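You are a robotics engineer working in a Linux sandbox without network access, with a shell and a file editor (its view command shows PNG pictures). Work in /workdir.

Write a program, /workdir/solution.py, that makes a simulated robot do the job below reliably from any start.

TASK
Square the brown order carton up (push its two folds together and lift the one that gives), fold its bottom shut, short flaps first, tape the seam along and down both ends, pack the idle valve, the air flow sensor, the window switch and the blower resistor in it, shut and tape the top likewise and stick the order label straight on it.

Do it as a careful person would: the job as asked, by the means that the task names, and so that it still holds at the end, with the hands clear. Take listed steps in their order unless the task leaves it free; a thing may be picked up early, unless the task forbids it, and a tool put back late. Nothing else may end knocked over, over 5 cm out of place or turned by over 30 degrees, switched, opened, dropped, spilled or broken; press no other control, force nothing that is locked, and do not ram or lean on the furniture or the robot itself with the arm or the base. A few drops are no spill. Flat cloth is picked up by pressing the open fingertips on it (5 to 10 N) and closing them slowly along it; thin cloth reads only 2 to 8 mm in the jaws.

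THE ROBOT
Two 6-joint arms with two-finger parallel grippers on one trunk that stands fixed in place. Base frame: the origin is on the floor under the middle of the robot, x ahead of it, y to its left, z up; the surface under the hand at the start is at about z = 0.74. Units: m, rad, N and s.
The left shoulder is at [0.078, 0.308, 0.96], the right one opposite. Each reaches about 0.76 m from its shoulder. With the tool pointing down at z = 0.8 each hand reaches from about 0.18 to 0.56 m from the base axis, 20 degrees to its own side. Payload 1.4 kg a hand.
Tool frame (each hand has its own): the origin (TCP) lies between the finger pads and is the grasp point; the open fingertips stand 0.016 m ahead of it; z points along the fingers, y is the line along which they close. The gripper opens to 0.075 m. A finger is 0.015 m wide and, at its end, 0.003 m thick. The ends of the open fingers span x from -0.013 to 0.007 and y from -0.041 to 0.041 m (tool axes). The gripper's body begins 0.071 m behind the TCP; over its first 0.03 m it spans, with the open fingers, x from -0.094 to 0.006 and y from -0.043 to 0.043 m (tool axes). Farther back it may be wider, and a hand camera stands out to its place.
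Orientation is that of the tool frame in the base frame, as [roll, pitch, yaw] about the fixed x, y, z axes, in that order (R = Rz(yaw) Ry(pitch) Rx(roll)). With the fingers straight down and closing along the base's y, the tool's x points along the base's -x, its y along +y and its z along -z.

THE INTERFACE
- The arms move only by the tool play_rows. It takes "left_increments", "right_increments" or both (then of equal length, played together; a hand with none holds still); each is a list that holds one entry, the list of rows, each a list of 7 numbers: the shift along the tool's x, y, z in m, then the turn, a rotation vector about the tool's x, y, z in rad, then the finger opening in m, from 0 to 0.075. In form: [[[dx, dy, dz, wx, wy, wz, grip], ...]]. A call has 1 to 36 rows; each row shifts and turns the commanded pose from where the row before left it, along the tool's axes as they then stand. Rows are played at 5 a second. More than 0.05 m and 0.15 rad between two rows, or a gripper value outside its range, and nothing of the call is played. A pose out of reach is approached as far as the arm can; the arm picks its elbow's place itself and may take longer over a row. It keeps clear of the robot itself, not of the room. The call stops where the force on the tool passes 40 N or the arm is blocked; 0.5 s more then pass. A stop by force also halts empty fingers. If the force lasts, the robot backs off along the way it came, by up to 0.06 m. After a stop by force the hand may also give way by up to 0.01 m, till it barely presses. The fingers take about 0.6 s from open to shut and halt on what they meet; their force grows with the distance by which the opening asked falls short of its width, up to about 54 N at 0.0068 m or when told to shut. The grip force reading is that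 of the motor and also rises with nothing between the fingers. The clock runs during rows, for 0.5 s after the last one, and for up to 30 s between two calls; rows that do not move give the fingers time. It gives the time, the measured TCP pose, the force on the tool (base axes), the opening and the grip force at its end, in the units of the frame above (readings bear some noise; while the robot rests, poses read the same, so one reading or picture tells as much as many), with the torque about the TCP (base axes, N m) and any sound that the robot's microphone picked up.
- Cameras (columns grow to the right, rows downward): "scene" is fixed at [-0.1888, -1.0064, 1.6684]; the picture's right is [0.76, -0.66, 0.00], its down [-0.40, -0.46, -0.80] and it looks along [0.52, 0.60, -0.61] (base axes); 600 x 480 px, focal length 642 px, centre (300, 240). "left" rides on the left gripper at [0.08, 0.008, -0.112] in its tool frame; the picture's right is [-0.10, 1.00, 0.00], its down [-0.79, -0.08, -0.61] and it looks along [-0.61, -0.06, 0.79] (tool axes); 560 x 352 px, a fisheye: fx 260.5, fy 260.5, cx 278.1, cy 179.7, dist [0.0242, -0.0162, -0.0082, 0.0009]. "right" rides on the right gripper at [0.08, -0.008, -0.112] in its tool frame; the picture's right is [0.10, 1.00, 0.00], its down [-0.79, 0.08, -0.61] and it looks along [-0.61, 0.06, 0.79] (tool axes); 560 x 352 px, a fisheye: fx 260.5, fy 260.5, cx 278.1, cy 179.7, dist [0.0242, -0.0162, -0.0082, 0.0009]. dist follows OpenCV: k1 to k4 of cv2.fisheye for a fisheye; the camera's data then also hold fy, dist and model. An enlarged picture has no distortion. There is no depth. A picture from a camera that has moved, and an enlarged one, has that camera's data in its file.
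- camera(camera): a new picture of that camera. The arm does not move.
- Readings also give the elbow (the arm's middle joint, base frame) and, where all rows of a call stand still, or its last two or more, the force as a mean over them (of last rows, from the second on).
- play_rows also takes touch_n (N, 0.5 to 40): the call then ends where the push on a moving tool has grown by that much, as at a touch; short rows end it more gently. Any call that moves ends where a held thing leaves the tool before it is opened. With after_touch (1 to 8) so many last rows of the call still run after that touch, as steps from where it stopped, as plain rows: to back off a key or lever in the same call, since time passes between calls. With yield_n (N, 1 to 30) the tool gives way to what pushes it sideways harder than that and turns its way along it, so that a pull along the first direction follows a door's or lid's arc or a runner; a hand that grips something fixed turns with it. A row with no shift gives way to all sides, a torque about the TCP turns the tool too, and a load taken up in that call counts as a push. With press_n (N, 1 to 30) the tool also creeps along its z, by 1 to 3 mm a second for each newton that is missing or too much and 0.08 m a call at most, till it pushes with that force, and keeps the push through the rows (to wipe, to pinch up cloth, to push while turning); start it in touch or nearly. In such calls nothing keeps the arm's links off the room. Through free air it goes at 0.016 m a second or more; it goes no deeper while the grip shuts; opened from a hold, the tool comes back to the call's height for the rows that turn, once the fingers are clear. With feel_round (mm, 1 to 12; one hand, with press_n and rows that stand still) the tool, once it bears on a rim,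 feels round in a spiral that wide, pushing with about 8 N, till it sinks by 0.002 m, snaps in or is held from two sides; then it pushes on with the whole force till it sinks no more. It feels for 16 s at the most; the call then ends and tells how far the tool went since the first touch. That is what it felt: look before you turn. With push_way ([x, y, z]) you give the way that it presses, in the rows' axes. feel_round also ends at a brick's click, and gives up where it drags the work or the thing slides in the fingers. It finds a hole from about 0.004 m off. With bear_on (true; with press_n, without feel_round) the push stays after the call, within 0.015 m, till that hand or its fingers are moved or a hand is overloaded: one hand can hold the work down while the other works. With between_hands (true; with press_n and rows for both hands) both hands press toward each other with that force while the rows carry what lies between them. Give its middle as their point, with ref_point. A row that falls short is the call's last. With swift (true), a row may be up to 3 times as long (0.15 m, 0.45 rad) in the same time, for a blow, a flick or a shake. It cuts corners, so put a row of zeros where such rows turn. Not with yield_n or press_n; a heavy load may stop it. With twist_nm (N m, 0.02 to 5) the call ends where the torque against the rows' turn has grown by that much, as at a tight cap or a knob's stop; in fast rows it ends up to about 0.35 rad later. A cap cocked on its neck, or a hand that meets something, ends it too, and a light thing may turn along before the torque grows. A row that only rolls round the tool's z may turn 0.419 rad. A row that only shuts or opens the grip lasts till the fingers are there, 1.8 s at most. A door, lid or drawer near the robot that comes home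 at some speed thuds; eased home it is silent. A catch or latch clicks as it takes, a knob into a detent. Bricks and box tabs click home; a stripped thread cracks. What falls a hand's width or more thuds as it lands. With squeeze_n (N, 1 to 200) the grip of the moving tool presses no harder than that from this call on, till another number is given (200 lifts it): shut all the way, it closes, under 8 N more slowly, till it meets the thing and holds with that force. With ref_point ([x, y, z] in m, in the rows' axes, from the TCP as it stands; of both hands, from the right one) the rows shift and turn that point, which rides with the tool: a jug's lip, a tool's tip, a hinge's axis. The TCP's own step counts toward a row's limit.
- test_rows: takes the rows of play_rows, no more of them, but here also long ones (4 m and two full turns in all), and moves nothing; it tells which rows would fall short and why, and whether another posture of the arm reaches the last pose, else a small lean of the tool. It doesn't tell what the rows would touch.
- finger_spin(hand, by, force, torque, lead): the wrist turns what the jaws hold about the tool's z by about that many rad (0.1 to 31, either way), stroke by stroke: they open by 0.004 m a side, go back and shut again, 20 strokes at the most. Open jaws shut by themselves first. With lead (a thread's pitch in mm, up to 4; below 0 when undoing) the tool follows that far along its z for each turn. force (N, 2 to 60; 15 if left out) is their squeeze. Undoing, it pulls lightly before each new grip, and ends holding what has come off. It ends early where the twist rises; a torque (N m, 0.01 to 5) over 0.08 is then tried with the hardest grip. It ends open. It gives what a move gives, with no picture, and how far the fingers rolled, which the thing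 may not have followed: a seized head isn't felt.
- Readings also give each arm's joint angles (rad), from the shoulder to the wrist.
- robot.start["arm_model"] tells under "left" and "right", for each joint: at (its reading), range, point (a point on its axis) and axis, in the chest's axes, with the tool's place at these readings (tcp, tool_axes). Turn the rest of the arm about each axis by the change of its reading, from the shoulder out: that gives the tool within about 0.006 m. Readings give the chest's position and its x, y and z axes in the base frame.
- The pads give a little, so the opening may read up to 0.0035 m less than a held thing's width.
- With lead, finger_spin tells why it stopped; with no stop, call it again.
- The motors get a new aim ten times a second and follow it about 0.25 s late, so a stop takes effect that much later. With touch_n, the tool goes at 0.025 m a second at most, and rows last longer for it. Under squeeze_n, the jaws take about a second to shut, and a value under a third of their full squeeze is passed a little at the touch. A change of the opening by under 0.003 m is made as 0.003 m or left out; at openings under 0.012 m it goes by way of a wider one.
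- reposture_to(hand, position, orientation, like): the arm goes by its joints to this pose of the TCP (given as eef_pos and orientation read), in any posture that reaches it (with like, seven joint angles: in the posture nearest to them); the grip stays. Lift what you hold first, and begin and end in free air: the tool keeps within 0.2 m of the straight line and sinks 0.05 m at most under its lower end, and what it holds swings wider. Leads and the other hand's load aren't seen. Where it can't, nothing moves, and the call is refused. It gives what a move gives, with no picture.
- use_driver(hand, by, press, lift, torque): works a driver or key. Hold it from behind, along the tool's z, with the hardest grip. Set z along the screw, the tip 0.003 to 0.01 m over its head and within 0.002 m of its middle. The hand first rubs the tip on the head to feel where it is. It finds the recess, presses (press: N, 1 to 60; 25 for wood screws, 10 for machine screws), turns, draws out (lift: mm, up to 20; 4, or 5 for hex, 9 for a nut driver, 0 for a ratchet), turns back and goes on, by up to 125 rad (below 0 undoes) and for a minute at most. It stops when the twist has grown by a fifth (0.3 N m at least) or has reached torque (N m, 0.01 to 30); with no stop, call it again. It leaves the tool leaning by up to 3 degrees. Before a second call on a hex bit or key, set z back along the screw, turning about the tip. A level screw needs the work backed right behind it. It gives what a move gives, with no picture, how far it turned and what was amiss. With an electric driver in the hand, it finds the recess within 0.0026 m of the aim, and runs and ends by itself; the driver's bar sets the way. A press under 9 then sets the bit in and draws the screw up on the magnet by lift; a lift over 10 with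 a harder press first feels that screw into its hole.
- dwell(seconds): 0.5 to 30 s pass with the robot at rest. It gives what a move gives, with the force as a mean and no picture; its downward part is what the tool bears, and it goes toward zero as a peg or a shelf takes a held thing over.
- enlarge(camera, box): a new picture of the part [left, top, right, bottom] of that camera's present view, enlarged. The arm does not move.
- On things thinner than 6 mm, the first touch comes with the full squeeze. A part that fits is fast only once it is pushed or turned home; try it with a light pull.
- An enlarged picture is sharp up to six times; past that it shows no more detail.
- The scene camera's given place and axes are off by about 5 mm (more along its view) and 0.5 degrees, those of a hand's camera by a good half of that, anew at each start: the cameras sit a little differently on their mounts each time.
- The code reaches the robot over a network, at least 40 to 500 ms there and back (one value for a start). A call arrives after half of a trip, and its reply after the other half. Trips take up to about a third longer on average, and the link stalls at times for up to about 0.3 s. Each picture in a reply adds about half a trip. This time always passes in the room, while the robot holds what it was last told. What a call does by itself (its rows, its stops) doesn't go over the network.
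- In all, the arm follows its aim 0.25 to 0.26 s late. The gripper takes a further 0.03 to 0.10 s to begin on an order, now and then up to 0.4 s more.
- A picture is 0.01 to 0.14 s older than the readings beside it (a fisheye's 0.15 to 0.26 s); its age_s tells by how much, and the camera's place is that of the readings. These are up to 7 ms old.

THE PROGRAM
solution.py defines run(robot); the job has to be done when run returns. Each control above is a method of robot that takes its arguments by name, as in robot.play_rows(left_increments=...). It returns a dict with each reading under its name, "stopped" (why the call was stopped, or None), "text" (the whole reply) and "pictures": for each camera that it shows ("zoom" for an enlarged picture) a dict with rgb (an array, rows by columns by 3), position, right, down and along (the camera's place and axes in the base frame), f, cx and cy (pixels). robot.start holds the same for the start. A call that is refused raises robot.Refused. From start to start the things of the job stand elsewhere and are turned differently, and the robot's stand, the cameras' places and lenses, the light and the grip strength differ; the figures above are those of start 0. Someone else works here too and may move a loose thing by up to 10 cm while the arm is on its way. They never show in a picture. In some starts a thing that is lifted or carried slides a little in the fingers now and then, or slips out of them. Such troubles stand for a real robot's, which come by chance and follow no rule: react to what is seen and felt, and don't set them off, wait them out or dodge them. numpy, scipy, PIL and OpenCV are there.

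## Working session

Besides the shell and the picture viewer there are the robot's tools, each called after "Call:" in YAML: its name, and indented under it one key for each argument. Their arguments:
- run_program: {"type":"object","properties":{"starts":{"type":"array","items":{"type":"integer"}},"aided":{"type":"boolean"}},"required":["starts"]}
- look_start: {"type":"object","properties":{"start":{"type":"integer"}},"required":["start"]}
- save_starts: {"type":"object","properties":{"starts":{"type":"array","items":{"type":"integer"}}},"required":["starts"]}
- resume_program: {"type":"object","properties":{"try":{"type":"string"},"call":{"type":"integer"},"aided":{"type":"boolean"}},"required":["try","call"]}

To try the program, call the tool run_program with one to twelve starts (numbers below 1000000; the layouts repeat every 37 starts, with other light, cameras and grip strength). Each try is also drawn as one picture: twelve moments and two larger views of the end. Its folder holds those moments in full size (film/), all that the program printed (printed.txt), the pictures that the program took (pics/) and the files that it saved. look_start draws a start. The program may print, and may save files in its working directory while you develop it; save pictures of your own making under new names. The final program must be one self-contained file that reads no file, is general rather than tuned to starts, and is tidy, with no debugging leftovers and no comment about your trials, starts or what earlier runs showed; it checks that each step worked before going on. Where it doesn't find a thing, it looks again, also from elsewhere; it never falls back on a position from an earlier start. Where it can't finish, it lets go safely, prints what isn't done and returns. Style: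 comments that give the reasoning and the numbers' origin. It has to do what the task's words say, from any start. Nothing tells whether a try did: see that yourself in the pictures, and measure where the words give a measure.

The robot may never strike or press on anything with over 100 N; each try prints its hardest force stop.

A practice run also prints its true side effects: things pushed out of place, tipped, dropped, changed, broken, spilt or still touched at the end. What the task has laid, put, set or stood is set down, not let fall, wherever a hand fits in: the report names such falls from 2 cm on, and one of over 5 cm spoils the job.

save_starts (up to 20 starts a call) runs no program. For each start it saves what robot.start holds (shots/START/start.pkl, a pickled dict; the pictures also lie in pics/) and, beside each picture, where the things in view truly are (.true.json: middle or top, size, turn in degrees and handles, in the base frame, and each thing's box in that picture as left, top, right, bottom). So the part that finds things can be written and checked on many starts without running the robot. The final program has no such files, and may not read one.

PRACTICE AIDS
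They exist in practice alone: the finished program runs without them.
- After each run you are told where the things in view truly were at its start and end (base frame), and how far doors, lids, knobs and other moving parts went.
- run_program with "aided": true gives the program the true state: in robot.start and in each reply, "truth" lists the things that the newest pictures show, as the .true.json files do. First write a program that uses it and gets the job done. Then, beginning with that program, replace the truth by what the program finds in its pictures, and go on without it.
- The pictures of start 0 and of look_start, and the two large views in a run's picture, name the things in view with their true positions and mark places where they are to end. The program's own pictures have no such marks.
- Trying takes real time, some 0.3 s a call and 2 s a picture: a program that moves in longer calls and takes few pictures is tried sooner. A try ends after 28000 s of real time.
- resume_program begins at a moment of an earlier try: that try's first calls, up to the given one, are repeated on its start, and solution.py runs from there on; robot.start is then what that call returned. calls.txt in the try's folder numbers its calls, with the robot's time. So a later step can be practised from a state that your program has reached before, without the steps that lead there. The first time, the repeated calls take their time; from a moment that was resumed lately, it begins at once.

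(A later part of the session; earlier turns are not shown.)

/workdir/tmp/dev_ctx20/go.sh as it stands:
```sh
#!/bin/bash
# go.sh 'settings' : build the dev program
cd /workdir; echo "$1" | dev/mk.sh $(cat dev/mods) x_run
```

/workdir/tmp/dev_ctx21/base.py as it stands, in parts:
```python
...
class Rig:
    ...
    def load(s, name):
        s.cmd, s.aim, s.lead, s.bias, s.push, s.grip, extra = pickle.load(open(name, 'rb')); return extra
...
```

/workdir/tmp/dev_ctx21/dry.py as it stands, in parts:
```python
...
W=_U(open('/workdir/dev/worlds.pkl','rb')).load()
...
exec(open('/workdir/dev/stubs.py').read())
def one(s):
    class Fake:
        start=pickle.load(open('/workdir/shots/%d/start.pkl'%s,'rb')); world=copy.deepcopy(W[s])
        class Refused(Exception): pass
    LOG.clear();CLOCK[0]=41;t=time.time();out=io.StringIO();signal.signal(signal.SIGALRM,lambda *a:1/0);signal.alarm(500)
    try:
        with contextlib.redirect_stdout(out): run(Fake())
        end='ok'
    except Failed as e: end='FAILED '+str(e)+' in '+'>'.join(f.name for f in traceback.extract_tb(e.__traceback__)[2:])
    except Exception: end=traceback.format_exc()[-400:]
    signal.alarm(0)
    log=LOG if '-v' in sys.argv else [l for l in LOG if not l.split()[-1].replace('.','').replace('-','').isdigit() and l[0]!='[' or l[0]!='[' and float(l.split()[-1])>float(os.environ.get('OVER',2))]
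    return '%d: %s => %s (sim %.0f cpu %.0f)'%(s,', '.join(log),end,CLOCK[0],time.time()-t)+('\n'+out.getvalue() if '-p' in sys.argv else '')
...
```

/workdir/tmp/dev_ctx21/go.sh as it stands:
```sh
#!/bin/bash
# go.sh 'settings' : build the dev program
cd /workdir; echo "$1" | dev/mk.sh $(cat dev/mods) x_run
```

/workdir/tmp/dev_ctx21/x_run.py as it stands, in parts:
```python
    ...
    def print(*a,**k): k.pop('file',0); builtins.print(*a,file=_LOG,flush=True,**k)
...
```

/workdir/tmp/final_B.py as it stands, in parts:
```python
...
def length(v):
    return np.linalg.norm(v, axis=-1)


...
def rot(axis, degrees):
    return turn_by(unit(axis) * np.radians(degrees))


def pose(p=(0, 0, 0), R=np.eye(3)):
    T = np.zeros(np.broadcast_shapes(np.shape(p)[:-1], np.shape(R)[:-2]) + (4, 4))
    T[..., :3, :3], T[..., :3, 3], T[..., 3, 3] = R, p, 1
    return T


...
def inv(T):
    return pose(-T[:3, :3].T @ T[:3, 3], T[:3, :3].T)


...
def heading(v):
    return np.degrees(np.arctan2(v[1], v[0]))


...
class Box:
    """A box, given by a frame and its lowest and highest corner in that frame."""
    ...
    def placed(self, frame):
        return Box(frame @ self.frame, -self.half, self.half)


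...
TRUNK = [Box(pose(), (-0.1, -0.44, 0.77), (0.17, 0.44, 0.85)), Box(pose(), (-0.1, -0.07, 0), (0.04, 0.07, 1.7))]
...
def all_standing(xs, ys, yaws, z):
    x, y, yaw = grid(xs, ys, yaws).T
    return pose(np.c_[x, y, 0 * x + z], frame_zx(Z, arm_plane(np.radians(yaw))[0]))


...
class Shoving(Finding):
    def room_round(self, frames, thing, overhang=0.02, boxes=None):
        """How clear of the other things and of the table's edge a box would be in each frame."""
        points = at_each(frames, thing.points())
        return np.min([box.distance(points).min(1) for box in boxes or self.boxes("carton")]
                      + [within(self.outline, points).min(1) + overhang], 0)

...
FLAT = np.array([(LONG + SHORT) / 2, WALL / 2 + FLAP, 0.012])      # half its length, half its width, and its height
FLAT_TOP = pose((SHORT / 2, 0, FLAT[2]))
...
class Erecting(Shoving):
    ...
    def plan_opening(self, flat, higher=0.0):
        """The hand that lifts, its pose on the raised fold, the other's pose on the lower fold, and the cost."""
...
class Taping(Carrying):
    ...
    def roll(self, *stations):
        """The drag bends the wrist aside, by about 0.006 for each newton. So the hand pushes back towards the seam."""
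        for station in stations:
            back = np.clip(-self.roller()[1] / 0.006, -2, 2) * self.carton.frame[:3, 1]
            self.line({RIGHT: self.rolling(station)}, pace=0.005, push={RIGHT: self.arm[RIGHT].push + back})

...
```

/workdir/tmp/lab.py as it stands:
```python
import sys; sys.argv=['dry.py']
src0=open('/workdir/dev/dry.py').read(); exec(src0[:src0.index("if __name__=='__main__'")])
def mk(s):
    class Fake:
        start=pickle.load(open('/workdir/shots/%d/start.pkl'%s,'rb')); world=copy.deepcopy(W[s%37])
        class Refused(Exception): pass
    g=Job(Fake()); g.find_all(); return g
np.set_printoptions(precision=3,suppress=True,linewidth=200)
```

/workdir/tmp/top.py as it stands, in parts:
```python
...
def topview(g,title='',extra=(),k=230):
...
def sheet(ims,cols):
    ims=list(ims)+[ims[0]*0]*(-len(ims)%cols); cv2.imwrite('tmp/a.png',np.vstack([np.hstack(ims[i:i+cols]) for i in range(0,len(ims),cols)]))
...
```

Call:
run_program:
  starts: [182]

```text
start 182: the program ran to its end; ended at 107 s after 49 calls; force stops 0; side effects: wj label is still touched; picture: runs/119_start182/film.png
truly, at the start (base frame, m): brown order carton middle [0.537, -0.177, 0.751], turned -98.0 degrees; idle valve middle [0.399, 0.016, 0.767], turned 36.0 degrees; brown order carton inside top [0.493, -0.171, 0.838], turned -98.0 degrees; air flow sensor middle [0.507, 0.263, 0.762], turned 56.0 degrees; window switch middle [0.354, -0.161, 0.765], turned 85.0 degrees; blower resistor middle [0.429, 0.11, 0.764], turned -3.0 degrees; order label middle [0.654, 0.08, 0.825], turned -104.0 degrees; brown order carton front bottom flap middle [0.444, -0.164, 0.751], turned to 0.0 degrees (shut 90.0, open 0.0); brown order carton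 left bottom flap middle [0.453, -0.129, 0.758], turned to 0.0 degrees (shut 90.0, open 0.0); brown order carton back bottom flap middle [0.42, -0.332, 0.761], turned to 0.0 degrees (shut 90.0, open 0.0); brown order carton left wall middle [0.542, -0.142, 0.758], turned to 2.0 degrees (shut 90.0, open 0.0); brown order carton right bottom flap middle [0.419, -0.367, 0.754], turned to -0.0 degrees (shut 90.0, open 0.0); brown order carton back wall middle [0.513, -0.345, 0.761], turned to 178.0 degrees (shut 90.0, open 0.0); brown order carton right wall middle [0.508, -0.38, 0.754], turned to 2.0 degrees (shut 90.0, open 0.0); brown order carton left top flap middle [0.631, -0.155, 0.758], turned to 0.0 degrees (shut 90.0, open 0.0); brown order carton front top flap middle [0.63, -0.19, 0.751], turned to 0.0 degrees (shut 90.0, open 0.0)
truly, at the end (base frame, m): brown order carton middle [0.537, -0.177, 0.751], turned -98.0 degrees; idle valve middle [0.399, 0.016, 0.767], turned 36.0 degrees; brown order carton inside top [0.493, -0.171, 0.838], turned -98.0 degrees; air flow sensor middle [0.507, 0.263, 0.762], turned 56.0 degrees; window switch middle [0.354, -0.161, 0.765], turned 85.0 degrees; blower resistor middle [0.429, 0.11, 0.764], turned -3.0 degrees; order label middle [0.457, -0.13, 0.931], turned -158.0 degrees; brown order carton left bottom flap middle [0.453, -0.129, 0.758], turned to 0.0 degrees (shut 90.0, open 0.0); brown order carton front bottom flap middle [0.444, -0.164, 0.751], turned to 0.0 degrees (shut 90.0, open 0.0); brown order carton left wall middle [0.542, -0.142, 0.758], turned to 2.0 degrees (shut 90.0, open 0.0); brown order carton left top flap middle [0.631, -0.155, 0.758], turned to 0.0 degrees (shut 90.0, open 0.0); brown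 order carton front top flap middle [0.63, -0.19, 0.751], turned to 0.0 degrees (shut 90.0, open 0.0); label feeder middle [0.68, 0.074, 0.787], turned -104.0 degrees; brown order carton back bottom flap middle [0.42, -0.332, 0.761], turned to 0.0 degrees (shut 90.0, open 0.0); brown order carton back wall middle [0.513, -0.345, 0.761], turned to 178.0 degrees (shut 90.0, open 0.0); brown order carton right bottom flap middle [0.419, -0.367, 0.754], turned to -0.0 degrees (shut 90.0, open 0.0)
truly, parts that move: brown order carton front bottom flap turns from 90 (shut) to 0 (open) degrees: 0 at the start, 0 to 0 on the way, 0 at the end; brown order carton left bottom flap turns from 90 (shut) to 0 (open) degrees: 0 at the start, 0 to 0 on the way, 0 at the end; brown order carton back bottom flap turns from 90 (shut) to 0 (open) degrees: 0 at the start, 0 to 0 on the way, 0 at the end; brown order carton left wall turns from 90 (shut) to 0 (open) degrees: 2 at the start, 2 to 2 on the way, 2 at the end; brown order carton right bottom flap turns from 90 (shut) to 0 (open) degrees: -0 at the start, -0 to -0 on the way, -0 at the end; brown order carton back wall turns from 90 (shut) to 0 (open) degrees: 178 at the start, 178 to 178 on the way, 178 at the end; brown order carton right wall turns from 90 (shut) to 0 (open) degrees: 2 at the start, 2 to 2 on the way, 2 at the end; brown order carton left top flap turns from 90 (shut) to 0 (open) degrees: 0 at the start, 0 to 0 on the way, 0 at the end
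play_rows [16] lag [-1.7 -0.4 -5. ] q [-23.  40.  66.  70.  -8.  73.] dq [-0.1  0.5  0.3 -0.2  0.  -0.7] 
dwell [] lag [-1.2 -0.5 -4.7] q [-23.  40.  66.  70.  -8.  73.] dq [-0.1  0.4  0.4 -0.3  0.  -0.4] 
play_rows [8] lag [-1.  -2.1 -2.6] q [-30.  53.  37.  61.  12.  81.] dq [-0.2  0.4 -0.3  0.3 -0.1 -0.1] 
dwell [] lag [-1.  -1.7 -2.7] q [-30.  53.  37.  61.  12.  81.] dq [-0.1  0.3 -0.1  0.1 -0.2  0. ] 
[0.6446 0.0898 0.8147] -12.930591620547403 0.7396530129114004 left [  0.02 -30.    -1.  ] 10
play_rows [36] lag [24.3  5.8 43.8] q [ -3.  60. 111. -70. -40. -88.] dq [ 0.8 -7.  -3.8 11.5 -0.6  5.2] 
play_rows [5] lag [ -6.7  -0.7 -12.4] q [ -3.  60. 111. -70. -40. -88.] dq [-0.1  0.7  0.9  0.6  0.1  0.2] 
play_rows [4] lag [-0.3  0.8 -0.9] q [ -3.  63. 102. -64. -40. -88.] dq [ 0.1  0.3  0.  -0.6 -0.1  0.1] 
play_rows [6] lag [ 0.4  1.3 -0.6] q [ -3.  63. 102. -64. -40. -88.] dq [ 0.1  0.3  0.  -0.7  0.1 -0.5] 
play_rows [15] lag [-0.3  1.8 -1.6] q [ -4.  52. 103. -54. -39. -88.] dq [ 0.2  0.1  0.3 -0.2  0.1 -0.4] 
dwell [] lag [-0.8  2.  -2.4] q [ -4.  52. 103. -54. -39. -88.] dq [ 0.2 -0.1  0.4  0.3  0.1 -0.3] 
play_rows [11] lag [ 0.7 -3.7 -1.6] q [-25.  46.  79.   9. -62. -62.] dq [-0.4  0.3 -0.5 -0.1  0.7 -0.3] 
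dwell [] lag [-0.2 -3.7 -1.2] q [-25.  46.  79.   9. -62. -62.] dq [-0.4  0.4 -0.6  0.2  0.5 -0.4]
```

```bash
cd /workdir; sed -n 38,50p runs/119_start182/calls.txt | tr '\n' ';'; echo; dev/go.sh 'LAST=4' >/dev/null; python3 dev/dry.py 29 2 -p -v | cut -c1-600; grep -n "def stand_up" -B3 -A30 dev/m_tape.py; grep -n "def to_workplace" -A25 dev/m_tape.py
```

```text
38 90.2 s play_rows;39 91.9 s play_rows;40 93.4 s play_rows;41 95.7 s play_rows;42 99.5 s play_rows;43 100.8 s dwell;44 101.0 s camera;45 101.3 s camera;46 104.4 s play_rows;47 105.8 s dwell;48 106.0 s camera;49 106.3 s camera;
29: [found], [s2], DRAG2:6, dragL 0.1, dragR 0.0, open_cR 0.4, open_cL 0.4, [s3], workplR 3.1, workplR 4.4, workplR 4.4, carry_L 0.7, workplR 4.0, [s4], MISSED(left arm cannot reach in worker>one>let_go) => ok (sim 207 cpu 15)
== 0 finding the things [0] t=0
== 1 making room [0] t=42
== 2 squaring the carton up [0] t=42
  cost here 2.6 best 0.4
  flat now [ 0.485 -0.3  ] -79
  cost here 0.3 best 0.3
gap 0.01422785323833054 0.01422785323833054
== 3 standing it up [0] t=163
  work cost inf
  work cost 4.0
DONE 4

2: [found], lay_guR 0.4, shift_R 0.0, [s2], open_cR 0.2, open_cL 0.2, [s3], workplR 0.7, workplR 1.7, workplR 1.7, carry_L 1.6, workplR 1.3, [s4] => ok (sim 202 cpu 14)
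== 0 finding the things [0] t=0
== 1 making room [0] t=42
  handle 0.97 1000.0
== 2 squaring the carton up [0] t=81
  cost here 0.2 best 0.2
gap 0.014503752035958719 0.014503752035958719
== 3 standing it up [0] t=158
  work cost inf
  work cost 1.3
DONE 4

61:    def to_workplace(self, costs_of):
62-        for attempt in range(9):
63-            now = costs_of(self.carton.frame[None])[0] if self.carton.frame[2, 2] > 0.5 else np.inf
64-            print('  work cost %.1f' % now)
65-            if now < 1.2:
66-                return
67-            goal, best = self.workplace()
68-            if now < 1.2 * best + 0.8 + 0.3 * attempt or np.less(apart(self.carton.frame, goal), (0.008 + 0.001 * attempt, 0.06)).all():
69-                return
70-            self.move_towards(goal)
71-        raise Failed("the carton cannot be brought within reach")
72-
73-    def fold_flaps(self):
74-        """Once one long flap is down, it holds both short ones."""
75-        for attempt in range(6):
76-            if self.carton.folded[RIGHT] >= 45:
77-                if self.fold_long_flap(LEFT):
78-                    return
79-                continue
80-            self.to_workplace(self.working_costs)
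81-            if not all(map(self.fold_short_flap, ENDS)):
82-                self.report("a short flap is stuck")
83-                for edge in SIDES:
84-                    self.spread_flap(edge, 24 + 3 * attempt)
85-                continue
86-            self.squeeze_crease(FAR, 160, 4 + 5 * attempt)
```

View /workdir/shots/177/pics/000_scene.png

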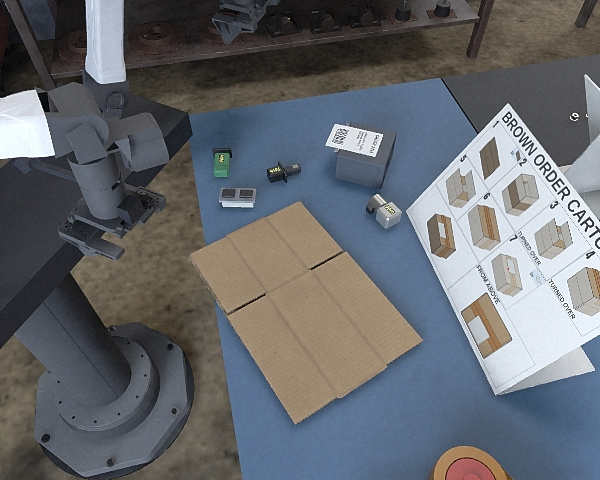

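```bash
cd /workdir; python3 -c "
import json
for s in (177,187):
  d=json.load(open('shots/%d/pics/000_scene.true.json'%s))
  for t in d['things']:
    if 'flap' not in t['name']: print(s,t['name'],t.get('centre',t.get('top')),t.get('yaw'))
"; ls runs/116_start177/film; sed -n 1,60p dev/m_tape.py; grep -n "def stand_up" -A12 dev/*.py | grep -v "^dev/x_" | head -30
```

```text
177 brown order carton [0.479, 0.227, 0.733] -31.0
177 idle valve [0.626, 0.445, 0.749] 148.0
177 brown order carton inside [0.456, 0.189, 0.819] -31.0
177 air flow sensor [0.381, 0.463, 0.744] 47.0
177 window switch [0.326, 0.346, 0.746] 24.0
177 blower resistor [0.238, 0.424, 0.746] -62.0
177 order label [0.507, 0.566, 0.806] -83.0
177 brown order carton left wall [0.449, 0.245, 0.739] None
177 label feeder [0.533, 0.569, 0.768] -83.0
177 brown order carton back wall [0.624, 0.138, 0.742] None
187 brown order carton [0.357, -0.234, 0.738] -85.0
187 idle valve [0.457, -0.018, 0.754] 14.0
187 brown order carton inside [0.313, -0.238, 0.824] -85.0
187 air flow sensor [0.325, 0.133, 0.749] 167.0
187 window switch [0.36, 0.055, 0.751] -8.0
187 blower resistor [0.426, 0.206, 0.751] 163.0
187 order label [0.56, 0.063, 0.811] -86.0
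187 brown order carton left wall [0.354, -0.199, 0.745] None
187 brown order carton back wall [0.372, -0.404, 0.747] None
187 red tape gun [0.353, -0.604, 0.765] 15.0
00_0s.png
01_21s.png
02_47s.png
03_74s.png
04_97s.png
05_117s.png
06_131s.png
07_155s.png
08_183s.png
09_219s.png
10_261s.png
11_294s.png

# ------------------------------------------------------------------ taping

ROLLING = 7.0                                 # N; the tape takes from about 4 N on
RIPS = 14                                     # one for each 0.025 of tape that takes: two on each end and ten along the seam


def gun_grip(slant, rolled=False, along=-0.052):
    """The tool in the gun's frame: on the handle, slant degrees to it, and if rolled with the camera towards the nose."""
    return pose((along, HANDLE_Y, -0.003), frame_zy(rot(Y, slant) @ X, -Y if rolled else Y))


def gun_at(along, height, lean):
    """The gun in the carton's frame, its roller over the seam, its handle leaning towards the near end."""
    R = frame_zx(-Y, rot(Y, -lean) @ -Z)
    return held_at((along, 0, height), R, ROLLER)


# Where the roller goes, as place along the seam, height over it and the handle's lean: up the far end,
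# along the seam and down the near end. There the handle has to lean over, or the roll would meet the carton.
OFF_WALL, OFF_TOP = LONG / 2 + CARD + ROLLER_RADIUS, CARD / 2 + ROLLER_RADIUS
UP = [(OFF_WALL, -0.037, 0), (OFF_WALL, -0.01, 5)]
ALONG = [(0.112, OFF_TOP, 15), (0.04, OFF_TOP, 20), (-0.02, OFF_TOP, 24), (-0.07, OFF_TOP, 32), (-0.109, OFF_TOP, 40)]
DOWN = [(-OFF_WALL, -0.014, 52), (-OFF_WALL, -0.034, 52)]
OUTERMOST = [(0.165, -0.037, 0), (0.138, 0.025, 12), (-0.15, 0.022, 52), (-0.137, -0.06, 52), (-0.142, -0.06, 27), (-0.17, -0.04, 32)]
CUT = (42, 36, 31, 27, 23)                    # as the handle is raised, the blade meets the tape at about 36 degrees
TAPING_GRIP = gun_grip(75, True)
PLAIN_GRIPS = np.array([gun_grip(slant, False, along) for along in (-0.052, -0.085, -0.12) for slant in (75, 90, 60, 45, 32)])


def gun_load(grip):
    return np.c_[at(inv(grip), GUN_BALLS[:, :3]), GUN_BALLS[:, 3]]


class Taping(Carrying):

    gun_slips = 0                             # how often it has not come up in the jaws

    def taping_costs(self, frames):
        """How hard the taping is with the carton in each frame. The left arm has to pass the gun on the
        seam's left, so the seam points about at its shoulder, and the right arm must not come round the far end."""
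        frames = frames @ standing(0, -0.006, -3, 0)              # as the long flaps are pressed shut, it slides by about this
        left, right = (np.linalg.inv(frames) @ (*FOOT[side], 1) for side in SIDES)
        costs = over(length(left[:, :2]) - 0.62, 0.06) + over(-left[:, 1], 0.06) + over(right[:, 0] + 0.1, 0.04)
        poses = frames[costs < 30, None] @ [gun_at(*station) @ TAPING_GRIP for station in UP + ALONG[::4] + DOWN + OUTERMOST]
        costs[costs < 30] += self.strain(RIGHT, poses, self.boxes("carton", "gun"), opening=0.022, alone=True, load=gun_load(TAPING_GRIP)[2:])[1].max(1)
        return np.minimum(costs, 30) + over(0.07 - self.room_round(frames, hull(self.carton.height)), 0.035)

    def working_costs(self, frames):
        """The same, if the carton drifts as it does while its flaps are folded: by some 0.02 and 6 degrees."""
        return np.mean([self.taping_costs(frames @ standing(0, y, yaw, 0)) for y, yaw in product((-0.015, 0.015), (-4, 8))], 0)

    def workplace(self):
        """Where the carton stands best, and the cost there."""
        places = self.places(range(-80, 1, 5))[0]
        places = places[np.argsort(self.taping_costs(places))[:300]]
        costs = self.working_costs(places) + 2 * remoteness(places, self.carton.frame)
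        note(self, RIGHT, [places[costs.argmin()] @ gun_at(*UP[0]) @ TAPING_GRIP], [costs.min()])
        return places[costs.argmin()], costs.min()

dev/m_pack.py:174:    def stand_up(self):
dev/m_pack.py-175-        """Parts that lie where the carton has to stand are first moved aside."""
dev/m_pack.py-176-        self.solids["parts"] = []
dev/m_pack.py-177-        site, ideal = self.workplace()
dev/m_pack.py-178-        self.expect_parts(self.parts)
dev/m_pack.py-179-        for _ in range(4):
dev/m_pack.py-180-            if self.workplace()[1] < ideal + 2:
dev/m_pack.py-181-                break
dev/m_pack.py-182-            k = hull(self.carton.height).placed(site).distance(np.array(self.parts)[:, :3, 3]).argmin()
dev/m_pack.py-183-            self.handle_part(self.lay_ready, k, 1 + PART_GRIPS[:, 2, 2], site, 2)
dev/m_pack.py-184-        self.to_workplace(self.working_costs)
dev/m_pack.py-185-
dev/m_pack.py-186-    def pack(self):
```

View /workdir/runs/116_start177/film.png

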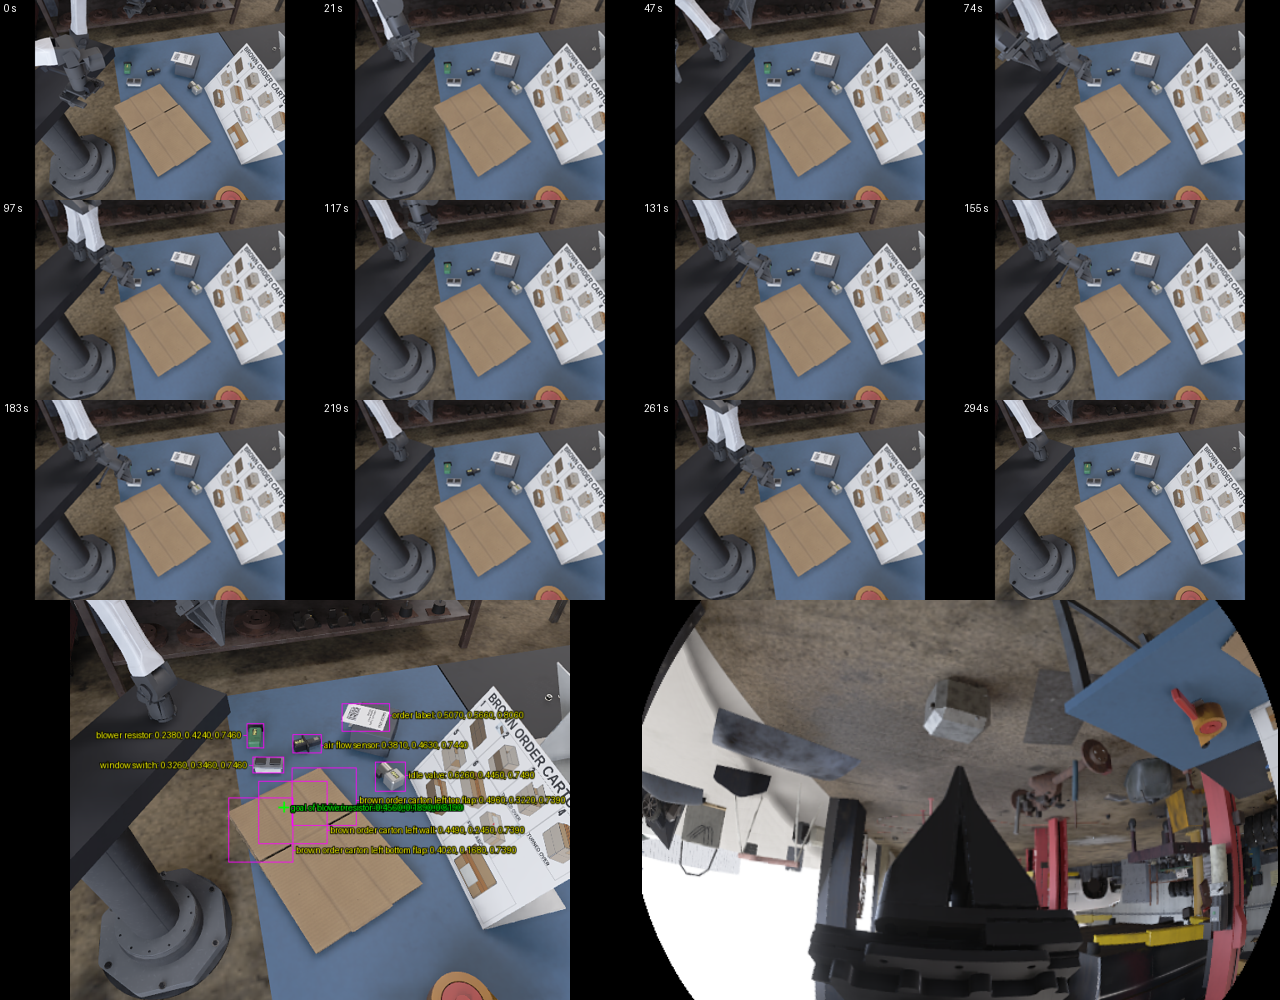

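```bash
cd /workdir; cat > tmp/stands.py <<'E'
import json,glob,os
rows={}
for d in glob.glob('shots/*'):
    s=int(os.path.basename(d))
    T={}
    for c in ('left','right','scene'):
        T.update({t['name']:t for t in json.load(open(d+'/pics/000_%s.true.json'%c))['things']})
    c=T.get('brown order carton inside'); l=T.get('order label')
    rows.setdefault(s%37,[]).append((s,c and (*c['top'][:2],c['yaw']),l and (*l['centre'][:2],l['yaw'])))
for k in sorted(rows): print(k,' | '.join('%d %s'%(s,' '.join('%g'%round(v,2) for v in c or ())) for s,c,l in sorted(rows[k])))
E
python3 tmp/stands.py; ls runs/116_start177/pics | head
```

```text
0 0 0.5 -0.24 -95
1 1 0.41 -0.21 -92
2 2 0.31 -0.24 -85 | 187 0.31 -0.24 -85
3 3 0.36 -0.35 -110
4 4 0.42 -0.35 -102
5 5 0.39 -0.26 -116
6 6 0.4 -0.27 -103
7 7 0.49 -0.28 -94
8 8 0.44 -0.24 -91
9 9 0.49 -0.04 -119
10 10 0.44 -0.24 -54
11 11 0.41 -0.1 -113
12 12 0.42 0 -80
13 13 0.49 -0.15 -110
14 14 0.29 -0.27 -97
15 15 0.46 -0.12 -64
16 16 0.34 -0.35 -78
17 17 0.32 -0.1 -74
18 18 0.43 -0.26 -96
19 19 0.48 -0.11 -87
20 20 0.47 -0.25 -87
21 21 0.3 -0.24 -82
22 22 0.35 -0.13 -78
23 23 0.44 -0.17 2
24 24 0.47 -0.24 -88
25 25 0.51 -0.24 -124
26 26 0.39 -0.04 -86
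27 27 0.34 0.01 -74
28 28 0.42 -0.22 -93
29 29 0.46 -0.19 -76 | 177 0.46 0.19 -31
30 30 0.4 -0.04 -74
31 31 0.39 -0.23 -111
32 32 0.28 -0.27 -115
33 33 0.38 -0.24 -111
34 34 0.49 -0.17 -98 | 182 0.49 -0.17 -98
35 35 0.39 -0.23 -79
36 36 0.3 -0.26 -59
000_left.json
000_left.png
000_right.json
000_right.png
000_scene.json
000_scene.png
004_left.json
004_left.png
005_right.json
005_right.png
```

Call:
save_starts:
  starts: [66,103,140,1028,1065,1102,1139,1000,1001,1002,1003,1004,1005,1006,1007,1008,1009,1010,1011,1012]

```text
shots/66: start.pkl, pics/000_scene.true.json, pics/000_right.true.json, pics/000_left.true.json
shots/103: start.pkl, pics/000_scene.true.json, pics/000_right.true.json, pics/000_left.true.json
shots/140: start.pkl, pics/000_scene.true.json, pics/000_right.true.json, pics/000_left.true.json
shots/1028: start.pkl, pics/000_scene.true.json, pics/000_right.true.json, pics/000_left.true.json
shots/1065: start.pkl, pics/000_scene.true.json, pics/000_right.true.json, pics/000_left.true.json
shots/1102: start.pkl, pics/000_scene.true.json, pics/000_right.true.json, pics/000_left.true.json
shots/1139: start.pkl, pics/000_scene.true.json, pics/000_right.true.json, pics/000_left.true.json
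shots/1000: start.pkl, pics/000_scene.true.json, pics/000_right.true.json, pics/000_left.true.json
shots/1001: start.pkl, pics/000_scene.true.json, pics/000_right.true.json, pics/000_left.true.json
shots/1002: start.pkl, pics/000_scene.true.json, pics/000_right.true.json, pics/000_left.true.json
shots/1003: start.pkl, pics/000_scene.true.json, pics/000_right.true.json, pics/000_left.true.json
shots/1004: start.pkl, pics/000_scene.true.json, pics/000_right.true.json, pics/000_left.true.json
shots/1005: start.pkl, pics/000_scene.true.json, pics/000_right.true.json, pics/000_left.true.json
shots/1006: start.pkl, pics/000_scene.true.json, pics/000_right.true.json, pics/000_left.true.json
shots/1007: start.pkl, pics/000_scene.true.json, pics/000_right.true.json, pics/000_left.true.json
shots/1008: start.pkl, pics/000_scene.true.json, pics/000_right.true.json, pics/000_left.true.json
shots/1009: start.pkl, pics/000_scene.true.json, pics/000_right.true.json, pics/000_left.true.json
shots/1010: start.pkl, pics/000_scene.true.json, pics/000_right.true.json, pics/000_left.true.json
shots/1011: start.pkl, pics/000_scene.true.json, pics/000_right.true.json, pics/000_left.true.json
shots/1012: start.pkl, pics/000_scene.true.json, pics/000_right.true.json, pics/000_left.true.json
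```

```bash
cd /workdir; python3 tmp/stands.py | grep '|'
```

```text
1 1 0.41 -0.21 -92 | 1000 0.41 -0.21 -92
2 2 0.31 -0.24 -85 | 187 0.31 -0.24 -85 | 1001 0.31 -0.24 -85
3 3 0.36 -0.35 -110 | 1002 0.36 -0.35 -110
4 4 0.42 -0.35 -102 | 1003 0.42 -0.35 -102
5 5 0.39 -0.26 -116 | 1004 0.39 -0.26 -116
6 6 0.4 -0.27 -103 | 1005 0.4 -0.27 -103
7 7 0.49 -0.28 -94 | 1006 0.49 -0.28 -94
8 8 0.44 -0.24 -91 | 1007 0.44 -0.24 -91
9 9 0.49 -0.04 -119 | 1008 0.49 -0.04 -119
10 10 0.44 -0.24 -54 | 1009 0.44 -0.24 -54
11 11 0.41 -0.1 -113 | 1010 0.41 -0.1 -113
12 12 0.42 0 -80 | 1011 0.42 0 -80
13 13 0.49 -0.15 -110 | 1012 0.49 -0.15 -110
29 29 0.46 -0.19 -76 | 66 0.46 -0.19 -76 | 103 0.46 -0.19 -76 | 140 0.46 -0.19 -76 | 177 0.46 0.19 -31 | 1028 0.46 -0.19 -76 | 1065 0.46 -0.19 -76 | 1102 0.46 -0.19 -76 | 1139 0.46 -0.19 -76
34 34 0.49 -0.17 -98 | 182 0.49 -0.17 -98
```

```bash
cd /workdir; cp -r dev tmp/dev_ctx22; cat > tmp/t.py <<'E'
exec(open('tmp/lab.py').read())
w=W[29]; print({k:(type(v).__name__,getattr(v,'shape',None)) for k,v in w.items()}); print(w['outline'])
E
python3 tmp/t.py; grep -n "def within" -A8 dev/m_*.py; grep -n "^GROUND\|^CELL\|^TOUR" -A2 dev/m_*.py; cat tmp/top.py; grep -n "def find_all" -A32 dev/m_find.py
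```

```text
{'moving': ('bool', None), 'heard': ('str', None), 'table': ('float64', ()), 'solids': ('dict', None), 'outline': ('ndarray', (12, 2)), 'flat': ('ndarray', (4, 4)), 'gun': ('ndarray', (4, 4)), 'label': ('ndarray', (4, 4)), 'gun_home': ('ndarray', (4, 4)), 'parts': ('list', None), 'real': ('bool', None)}
[[ 1.064  0.2  ]
 [ 0.452  0.32 ]
 [ 0.436  0.312]
 [ 0.412  0.22 ]
 [ 0.248 -0.848]
 [ 0.248 -0.9  ]
 [ 0.26  -0.916]
 [ 0.684 -0.972]
 [ 0.856 -0.984]
 [ 0.908 -0.976]
 [ 0.948 -0.848]
 [ 1.068  0.092]]
dev/m_find.py:40:def within(outline, points):
dev/m_find.py-41-    """How far points lie inside a convex outline that runs anticlockwise."""
dev/m_find.py-42-    inward = unit(np.roll(outline, -1, 0) - outline) @ [[0, 1], [-1, 0]]
dev/m_find.py-43-    return (points[..., :2] @ inward.T - dot(outline, inward)).min(-1)
dev/m_find.py-44-
dev/m_find.py-45-
dev/m_find.py-46-class Finding(Seeing):
dev/m_find.py-47-
dev/m_find.py-48-    outline = gun = carton = None             # the table's outline, the gun's frame, and the carton once it is open
dev/m_eyes.py:7:TOUR = np.radians([[[-35, 5, 80, 60, -40, -105], [-55, -5, 95, 75, 30, -10]],
dev/m_eyes.py-8-                   [[-65, 30, 60, 65, 20, -35], [-55, -5, 140, 10, 45, 10]],
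dev/m_eyes.py-9-                   [[-30, -5, 90, 70, 0, -5], [-20, -40, 120, 60, 20, 40]],
--
dev/m_find.py:4:CELL = 0.004
dev/m_find.py:5:GROUND = np.stack(np.meshgrid(np.arange(0.1, 1.1, CELL), np.arange(-1, 0.7, CELL), 0, indexing="ij"), -1)[:, :, 0]
dev/m_find.py-6-
dev/m_find.py-7-
exec(open('tmp/c1.py').read().split("if __name__")[0])
def topview(g,title='',extra=(),k=230):
    o=np.full((int(1.05*k),int(1.7*k),3),255,np.uint8)
    px=lambda P:np.int32(np.c_[(0.7-np.asarray(P)[...,1])*k,(1.0-np.asarray(P)[...,0])*k])
    cv2.fillPoly(o,[px(g.outline)],(245,225,205))
    col=dict(trunk=(90,90,90),carton=(60,110,160),gun=(0,0,220),sheet=(160,160,160),feeder=(0,0,0),parts=(0,140,0))
    for n,bs in g.solids.items():
        for b in bs: cv2.polylines(o,[cv2.convexHull(px(b.corners()))],True,col.get(n,(255,0,255)),1)
    for h in SIDES:
        c=px(FOOT[h][None])[0]; cv2.circle(o,tuple(map(int,c)),3,(0,0,0),-1); cv2.circle(o,tuple(map(int,c)),int(.6*k),(200,200,200),1)
    for P in extra: cv2.polylines(o,[cv2.convexHull(px(P))],True,(255,0,255),1)
    cv2.putText(o,title,(3,14),0,.5,(0,0,0)); return o
def sheet(ims,cols):
    ims=list(ims)+[ims[0]*0]*(-len(ims)%cols); cv2.imwrite('tmp/a.png',np.vstack([np.hstack(ims[i:i+cols]) for i in range(0,len(ims),cols)]))
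if __name__=='__main__': sheet([topview(world(s),str(s),k=215) for s in (2,10,17,20,23,25,29,36,11,5,24,27,28,4,7)],5)
57:    def find_all(self):
58-        views = self.survey()
59-        self.find_table(views)
60-        self.find_flat(views, level=0.008)
61-        self.find_sheet(views)
62-        self.find_gun(views)
63-        self.find_label(views)
64-        self.gun_home = self.gun
65-        if not self.find_parts(views, 4) and not self.look_for_parts(4, self.parts + [self.label]):
66-            raise Failed("not all four parts are in sight")
67-
68-    def expect(self, carton):
69-        self.carton, self.solids["carton"] = carton, carton.boxes()
70-
71-    def view_carton(self, again):
72-        """Pictures from each hand that has the carton in sight; a free hand goes to look if none has it whole."""
73-        points = np.vstack(corners_of(self.solids["carton"]))
74-        shares = {side: self.share_seen(side, arm.aim[None], points)[0] for side, arm in self.arm.items() if not arm.push.any()}
75-        views = []
76-        if again or max(shares.values()) < 0.8:
77-            side = RIGHT if again % 2 and not len(self.arm[RIGHT].load) or LEFT not in shares else LEFT
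78-            views.append(self.look_at(side, points, 0.38, again))
79-            del shares[side]
80-        return views + [self.look(side) for side in shares if shares[side] > 0.4]
81-
82-    def fit_carton(self, patches, carton, shear):
83-        for spread in ((0.012, 0.012, 4, shear), (0.05, 0.05, 15, shear), (0.006, 0.006, 3, shear)):
84-            change, match = fit(patches, lambda *move: corners_of(carton.moved(*move).boxes()), np.zeros(4), spread)
85-            carton = carton.moved(*change)
86-            if match > 0.95 and length(change[:2]) < 0.025:
87-                break
88-        return sum(patch.under(corners_of(carton.boxes())).sum() for patch in patches), match, carton
89-
```

```bash
cd /workdir; python3 - <<'E'
s=open('dev/dry.py').read()
s=s.replace('''def one(s):
    class Fake:
        start=pickle.load(open('/workdir/shots/%d/start.pkl'%s,'rb')); world=copy.deepcopy(W[s])''','''def turned(w,deg):
    w=copy.deepcopy(w); T=pose(R=rot(Z,deg))
    for k in ('flat','gun','label','gun_home'): w[k]=T@w[k]
    w['parts']=[T@p for p in w['parts']]; w['outline']=w['outline']@T[:2,:2].T
    w['solids']={n:bs if n=='trunk' else [b.placed(T) for b in bs] for n,bs in w['solids'].items()}
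    w['solids']['trunk']=TRUNK
    return w
def one(s):
    class Fake:
        start=pickle.load(open('/workdir/shots/%d/start.pkl'%s,'rb')); world=turned(W[s],float(os.environ.get('ROT',0)))''')
open('dev/dry.py','w').write(s)
E
sed -i 's/def mk(s):/def mk(s,deg=0):/; s/world=copy.deepcopy(W\[s%37\])/world=turned(W[s%37],deg)/' tmp/lab.py
dev/go.sh 'LAST=13' >/dev/null; cat > tmp/t.py <<'E'
exec(open('tmp/lab.py').read())
exec(open('/workdir/tmp/top.py').read().split('\n',1)[1].rsplit('if __name__',1)[0])
sheet([topview(mk(s,d),'%d %d'%(s,d),k=190) for s,d in [(29,45),(29,0)]+[(s,0) for s in (9,10,12,15,23,25,26,27,30,36,5)]],5)
for s in range(37):
    o=W[s]['outline']; e=np.roll(o,-1,0)-o; k=np.argmax(length(e)*(e[:,1]<0)); print(s,round(heading(e[k])+90),end='; ')
E
python3 tmp/t.py
```

```text
Traceback (most recent call last):
  File "/workdir/tmp/t.py", line 3, in <module>
    sheet([topview(mk(s,d),'%d %d'%(s,d),k=190) for s,d in [(29,45),(29,0)]+[(s,0) for s in (9,10,12,15,23,25,26,27,30,36,5)]],5)
                   ~~^^^^^
  File "<string>", line 4, in mk
  File "<string>", line 5, in Fake
  File "<string>", line 26, in turned
KeyError: 'gun_home'
```

View /workdir/tmp/a.png

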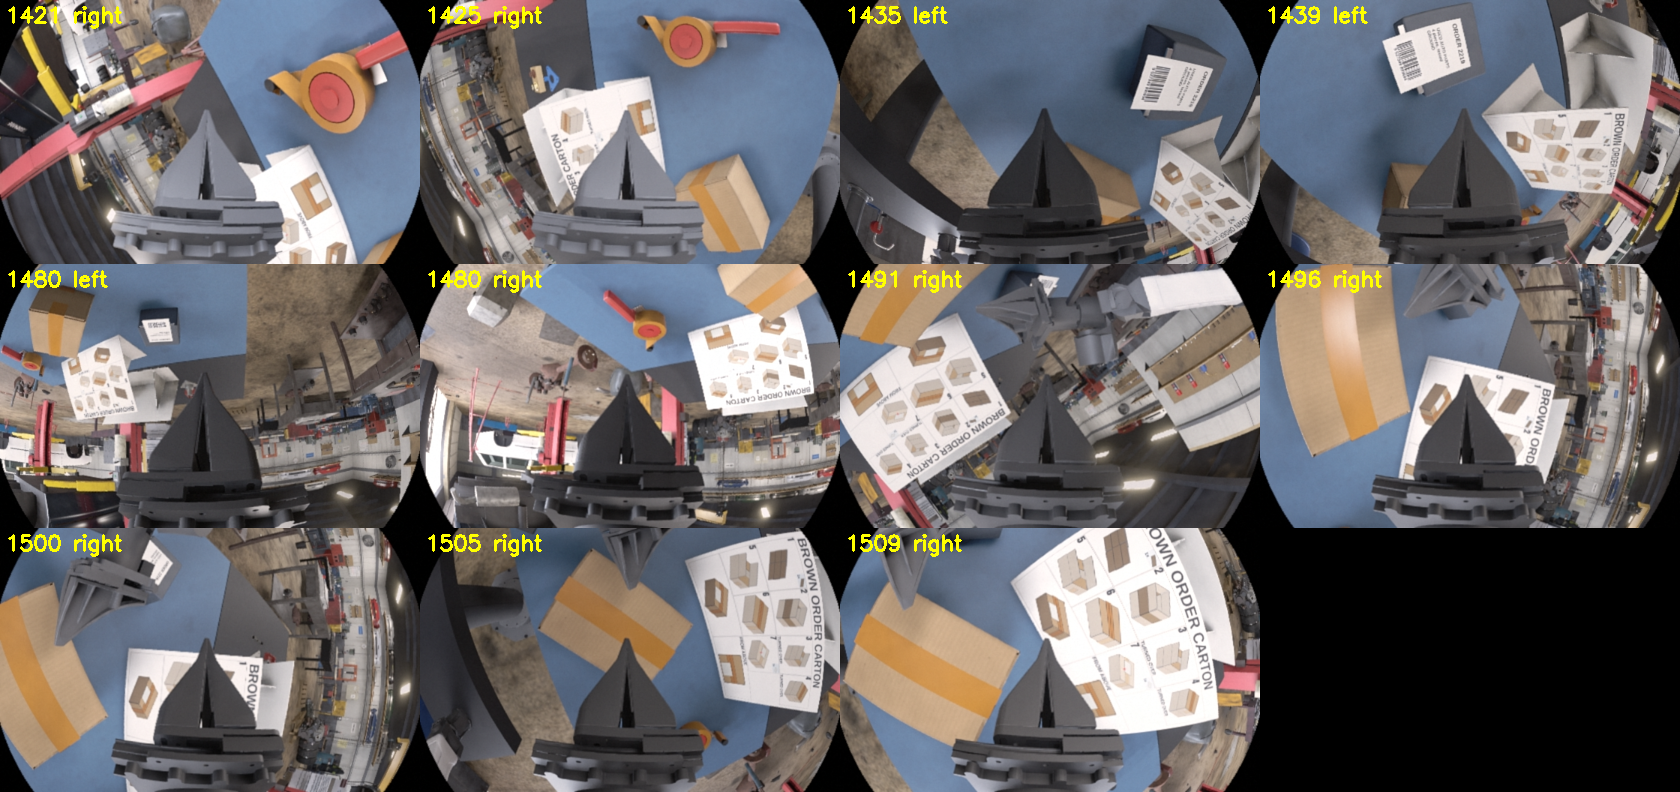

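```bash
cd /workdir; sed -i "s/for k in ('flat','gun','label','gun_home')/for k in ('flat','gun','label')/" dev/dry.py; python3 tmp/t.py
```

```text
Traceback (most recent call last):
  File "/workdir/tmp/t.py", line 3, in <module>
    sheet([topview(mk(s,d),'%d %d'%(s,d),k=190) for s,d in [(29,45),(29,0)]+[(s,0) for s in (9,10,12,15,23,25,26,27,30,36,5)]],5)
                   ~~^^^^^
  File "<string>", line 4, in mk
  File "<string>", line 5, in Fake
  File "<string>", line 27, in turned
KeyError: 'parts'
```

View /workdir/tmp/a.png

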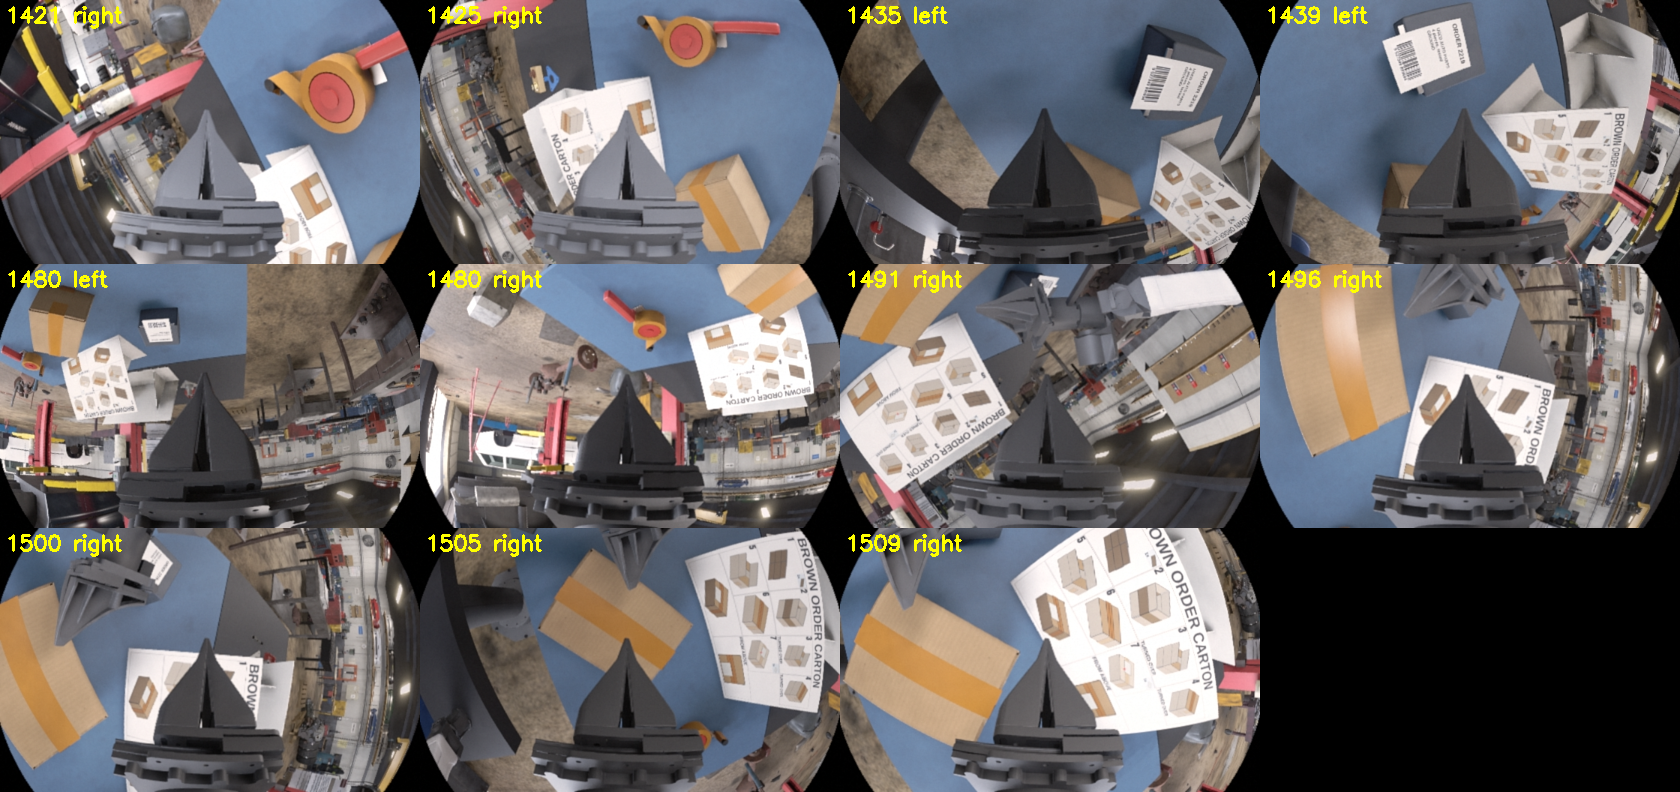

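```bash
cd /workdir; sed -i "s/w\['parts'\]=\[T@p for p in w\['parts'\]\]; //" dev/dry.py; python3 tmp/t.py && echo OK
```

```text
0 -7; 1 -2; 2 -5; 3 -14; 4 -11; 5 -7; 6 -10; 7 -4; 8 0; 9 -1; 10 10; 11 -2; 12 11; 13 5; 14 -14; 15 11; 16 -6; 17 13; 18 -10; 19 5; 20 -7; 21 2; 22 -1; 23 3; 24 -9; 25 -11; 26 4; 27 7; 28 -15; 29 -9; 30 13; 31 -7; 32 -7; 33 -3; 34 8; 35 6; 36 0; OK
```

View /workdir/tmp/a.png

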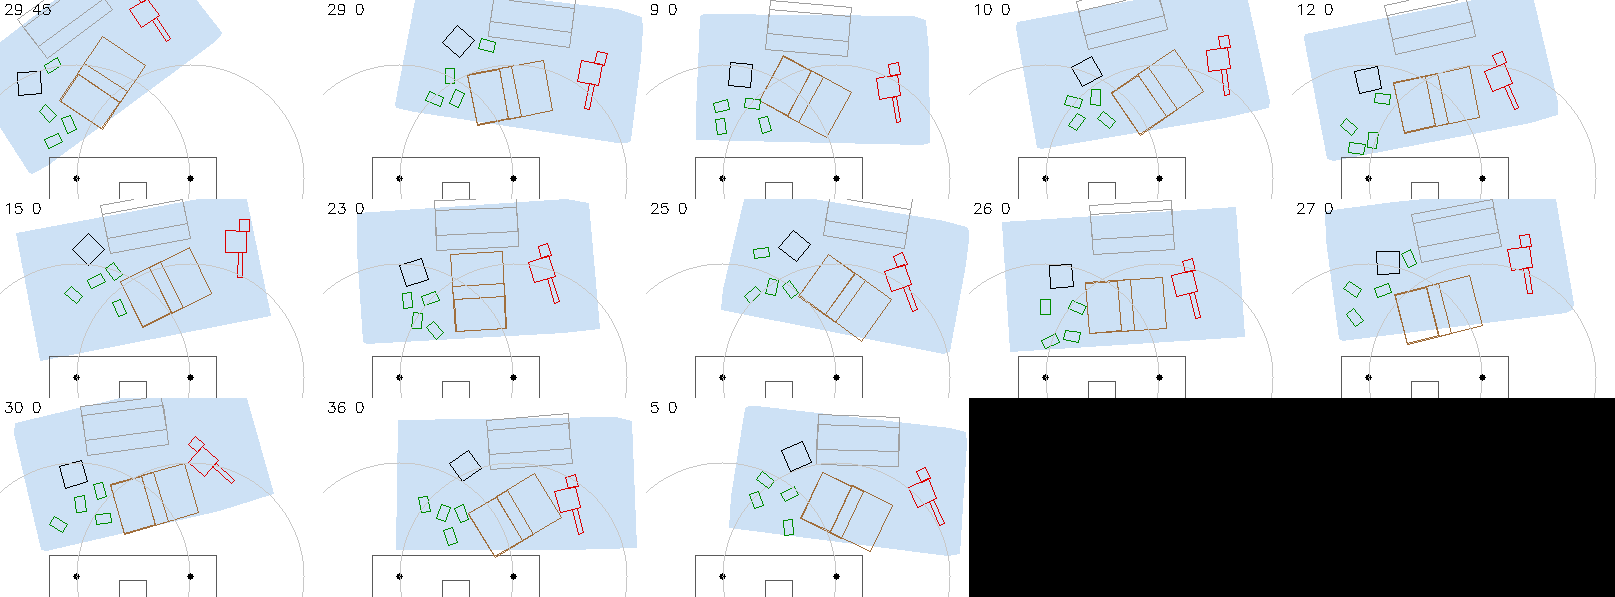

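```bash
cd /workdir; cat > tmp/t2.py <<'E'
exec(open('tmp/lab.py').read())
g=mk(29,45)
card = Box(pose(), -FLAT, FLAT * (1, 1, 0)); top=g.flat@FLAT_TOP
print(top[:3,3],heading(top[:3,0]),g.plan_opening(g.flat)[3])
for yaw in (-80,-70,-60,-50,-40):
    places = all_standing(np.arange(0.36, 0.55, 0.025), np.arange(-0.45, 0.3, 0.025), [yaw], top[2, 3])
    places = places[g.room_round(places, card, 0.07) > 0.012]
    print(yaw,[(round(p[0,3],2),round(p[1,3],2),round(g.plan_opening(p@inv(FLAT_TOP))[3],1)) for p in places[::max(1,len(places)//12)]])
E
python3 tmp/t2.py | sed 's/np.float64//g'
```

```text
[0.563 0.16  0.743] -33.94105374616426 667.8940011136522
-80 []
-70 [((0.54), (0.13), (1.4))]
-60 [((0.51), (0.13), (5.0)), ((0.51), (0.15), (6.1)), ((0.54), (0.08), (0.7)), ((0.54), (0.1), (0.7)), ((0.54), (0.13), (0.8)), ((0.54), (0.15), (5.3))]
-50 [((0.49), (0.13), (11.0)), ((0.51), (0.1), (2.5)), ((0.51), (0.13), (4.6)), ((0.51), (0.15), (11.0)), ((0.54), (0.08), (112.1)), ((0.54), (0.1), (114.7)), ((0.54), (0.13), (119.2)), ((0.54), (0.15), (129.7))]
-40 [((0.54), (0.13), (237.3)), ((0.54), (0.15), (250.7)), ((0.54), (0.18), (266.7))]
```

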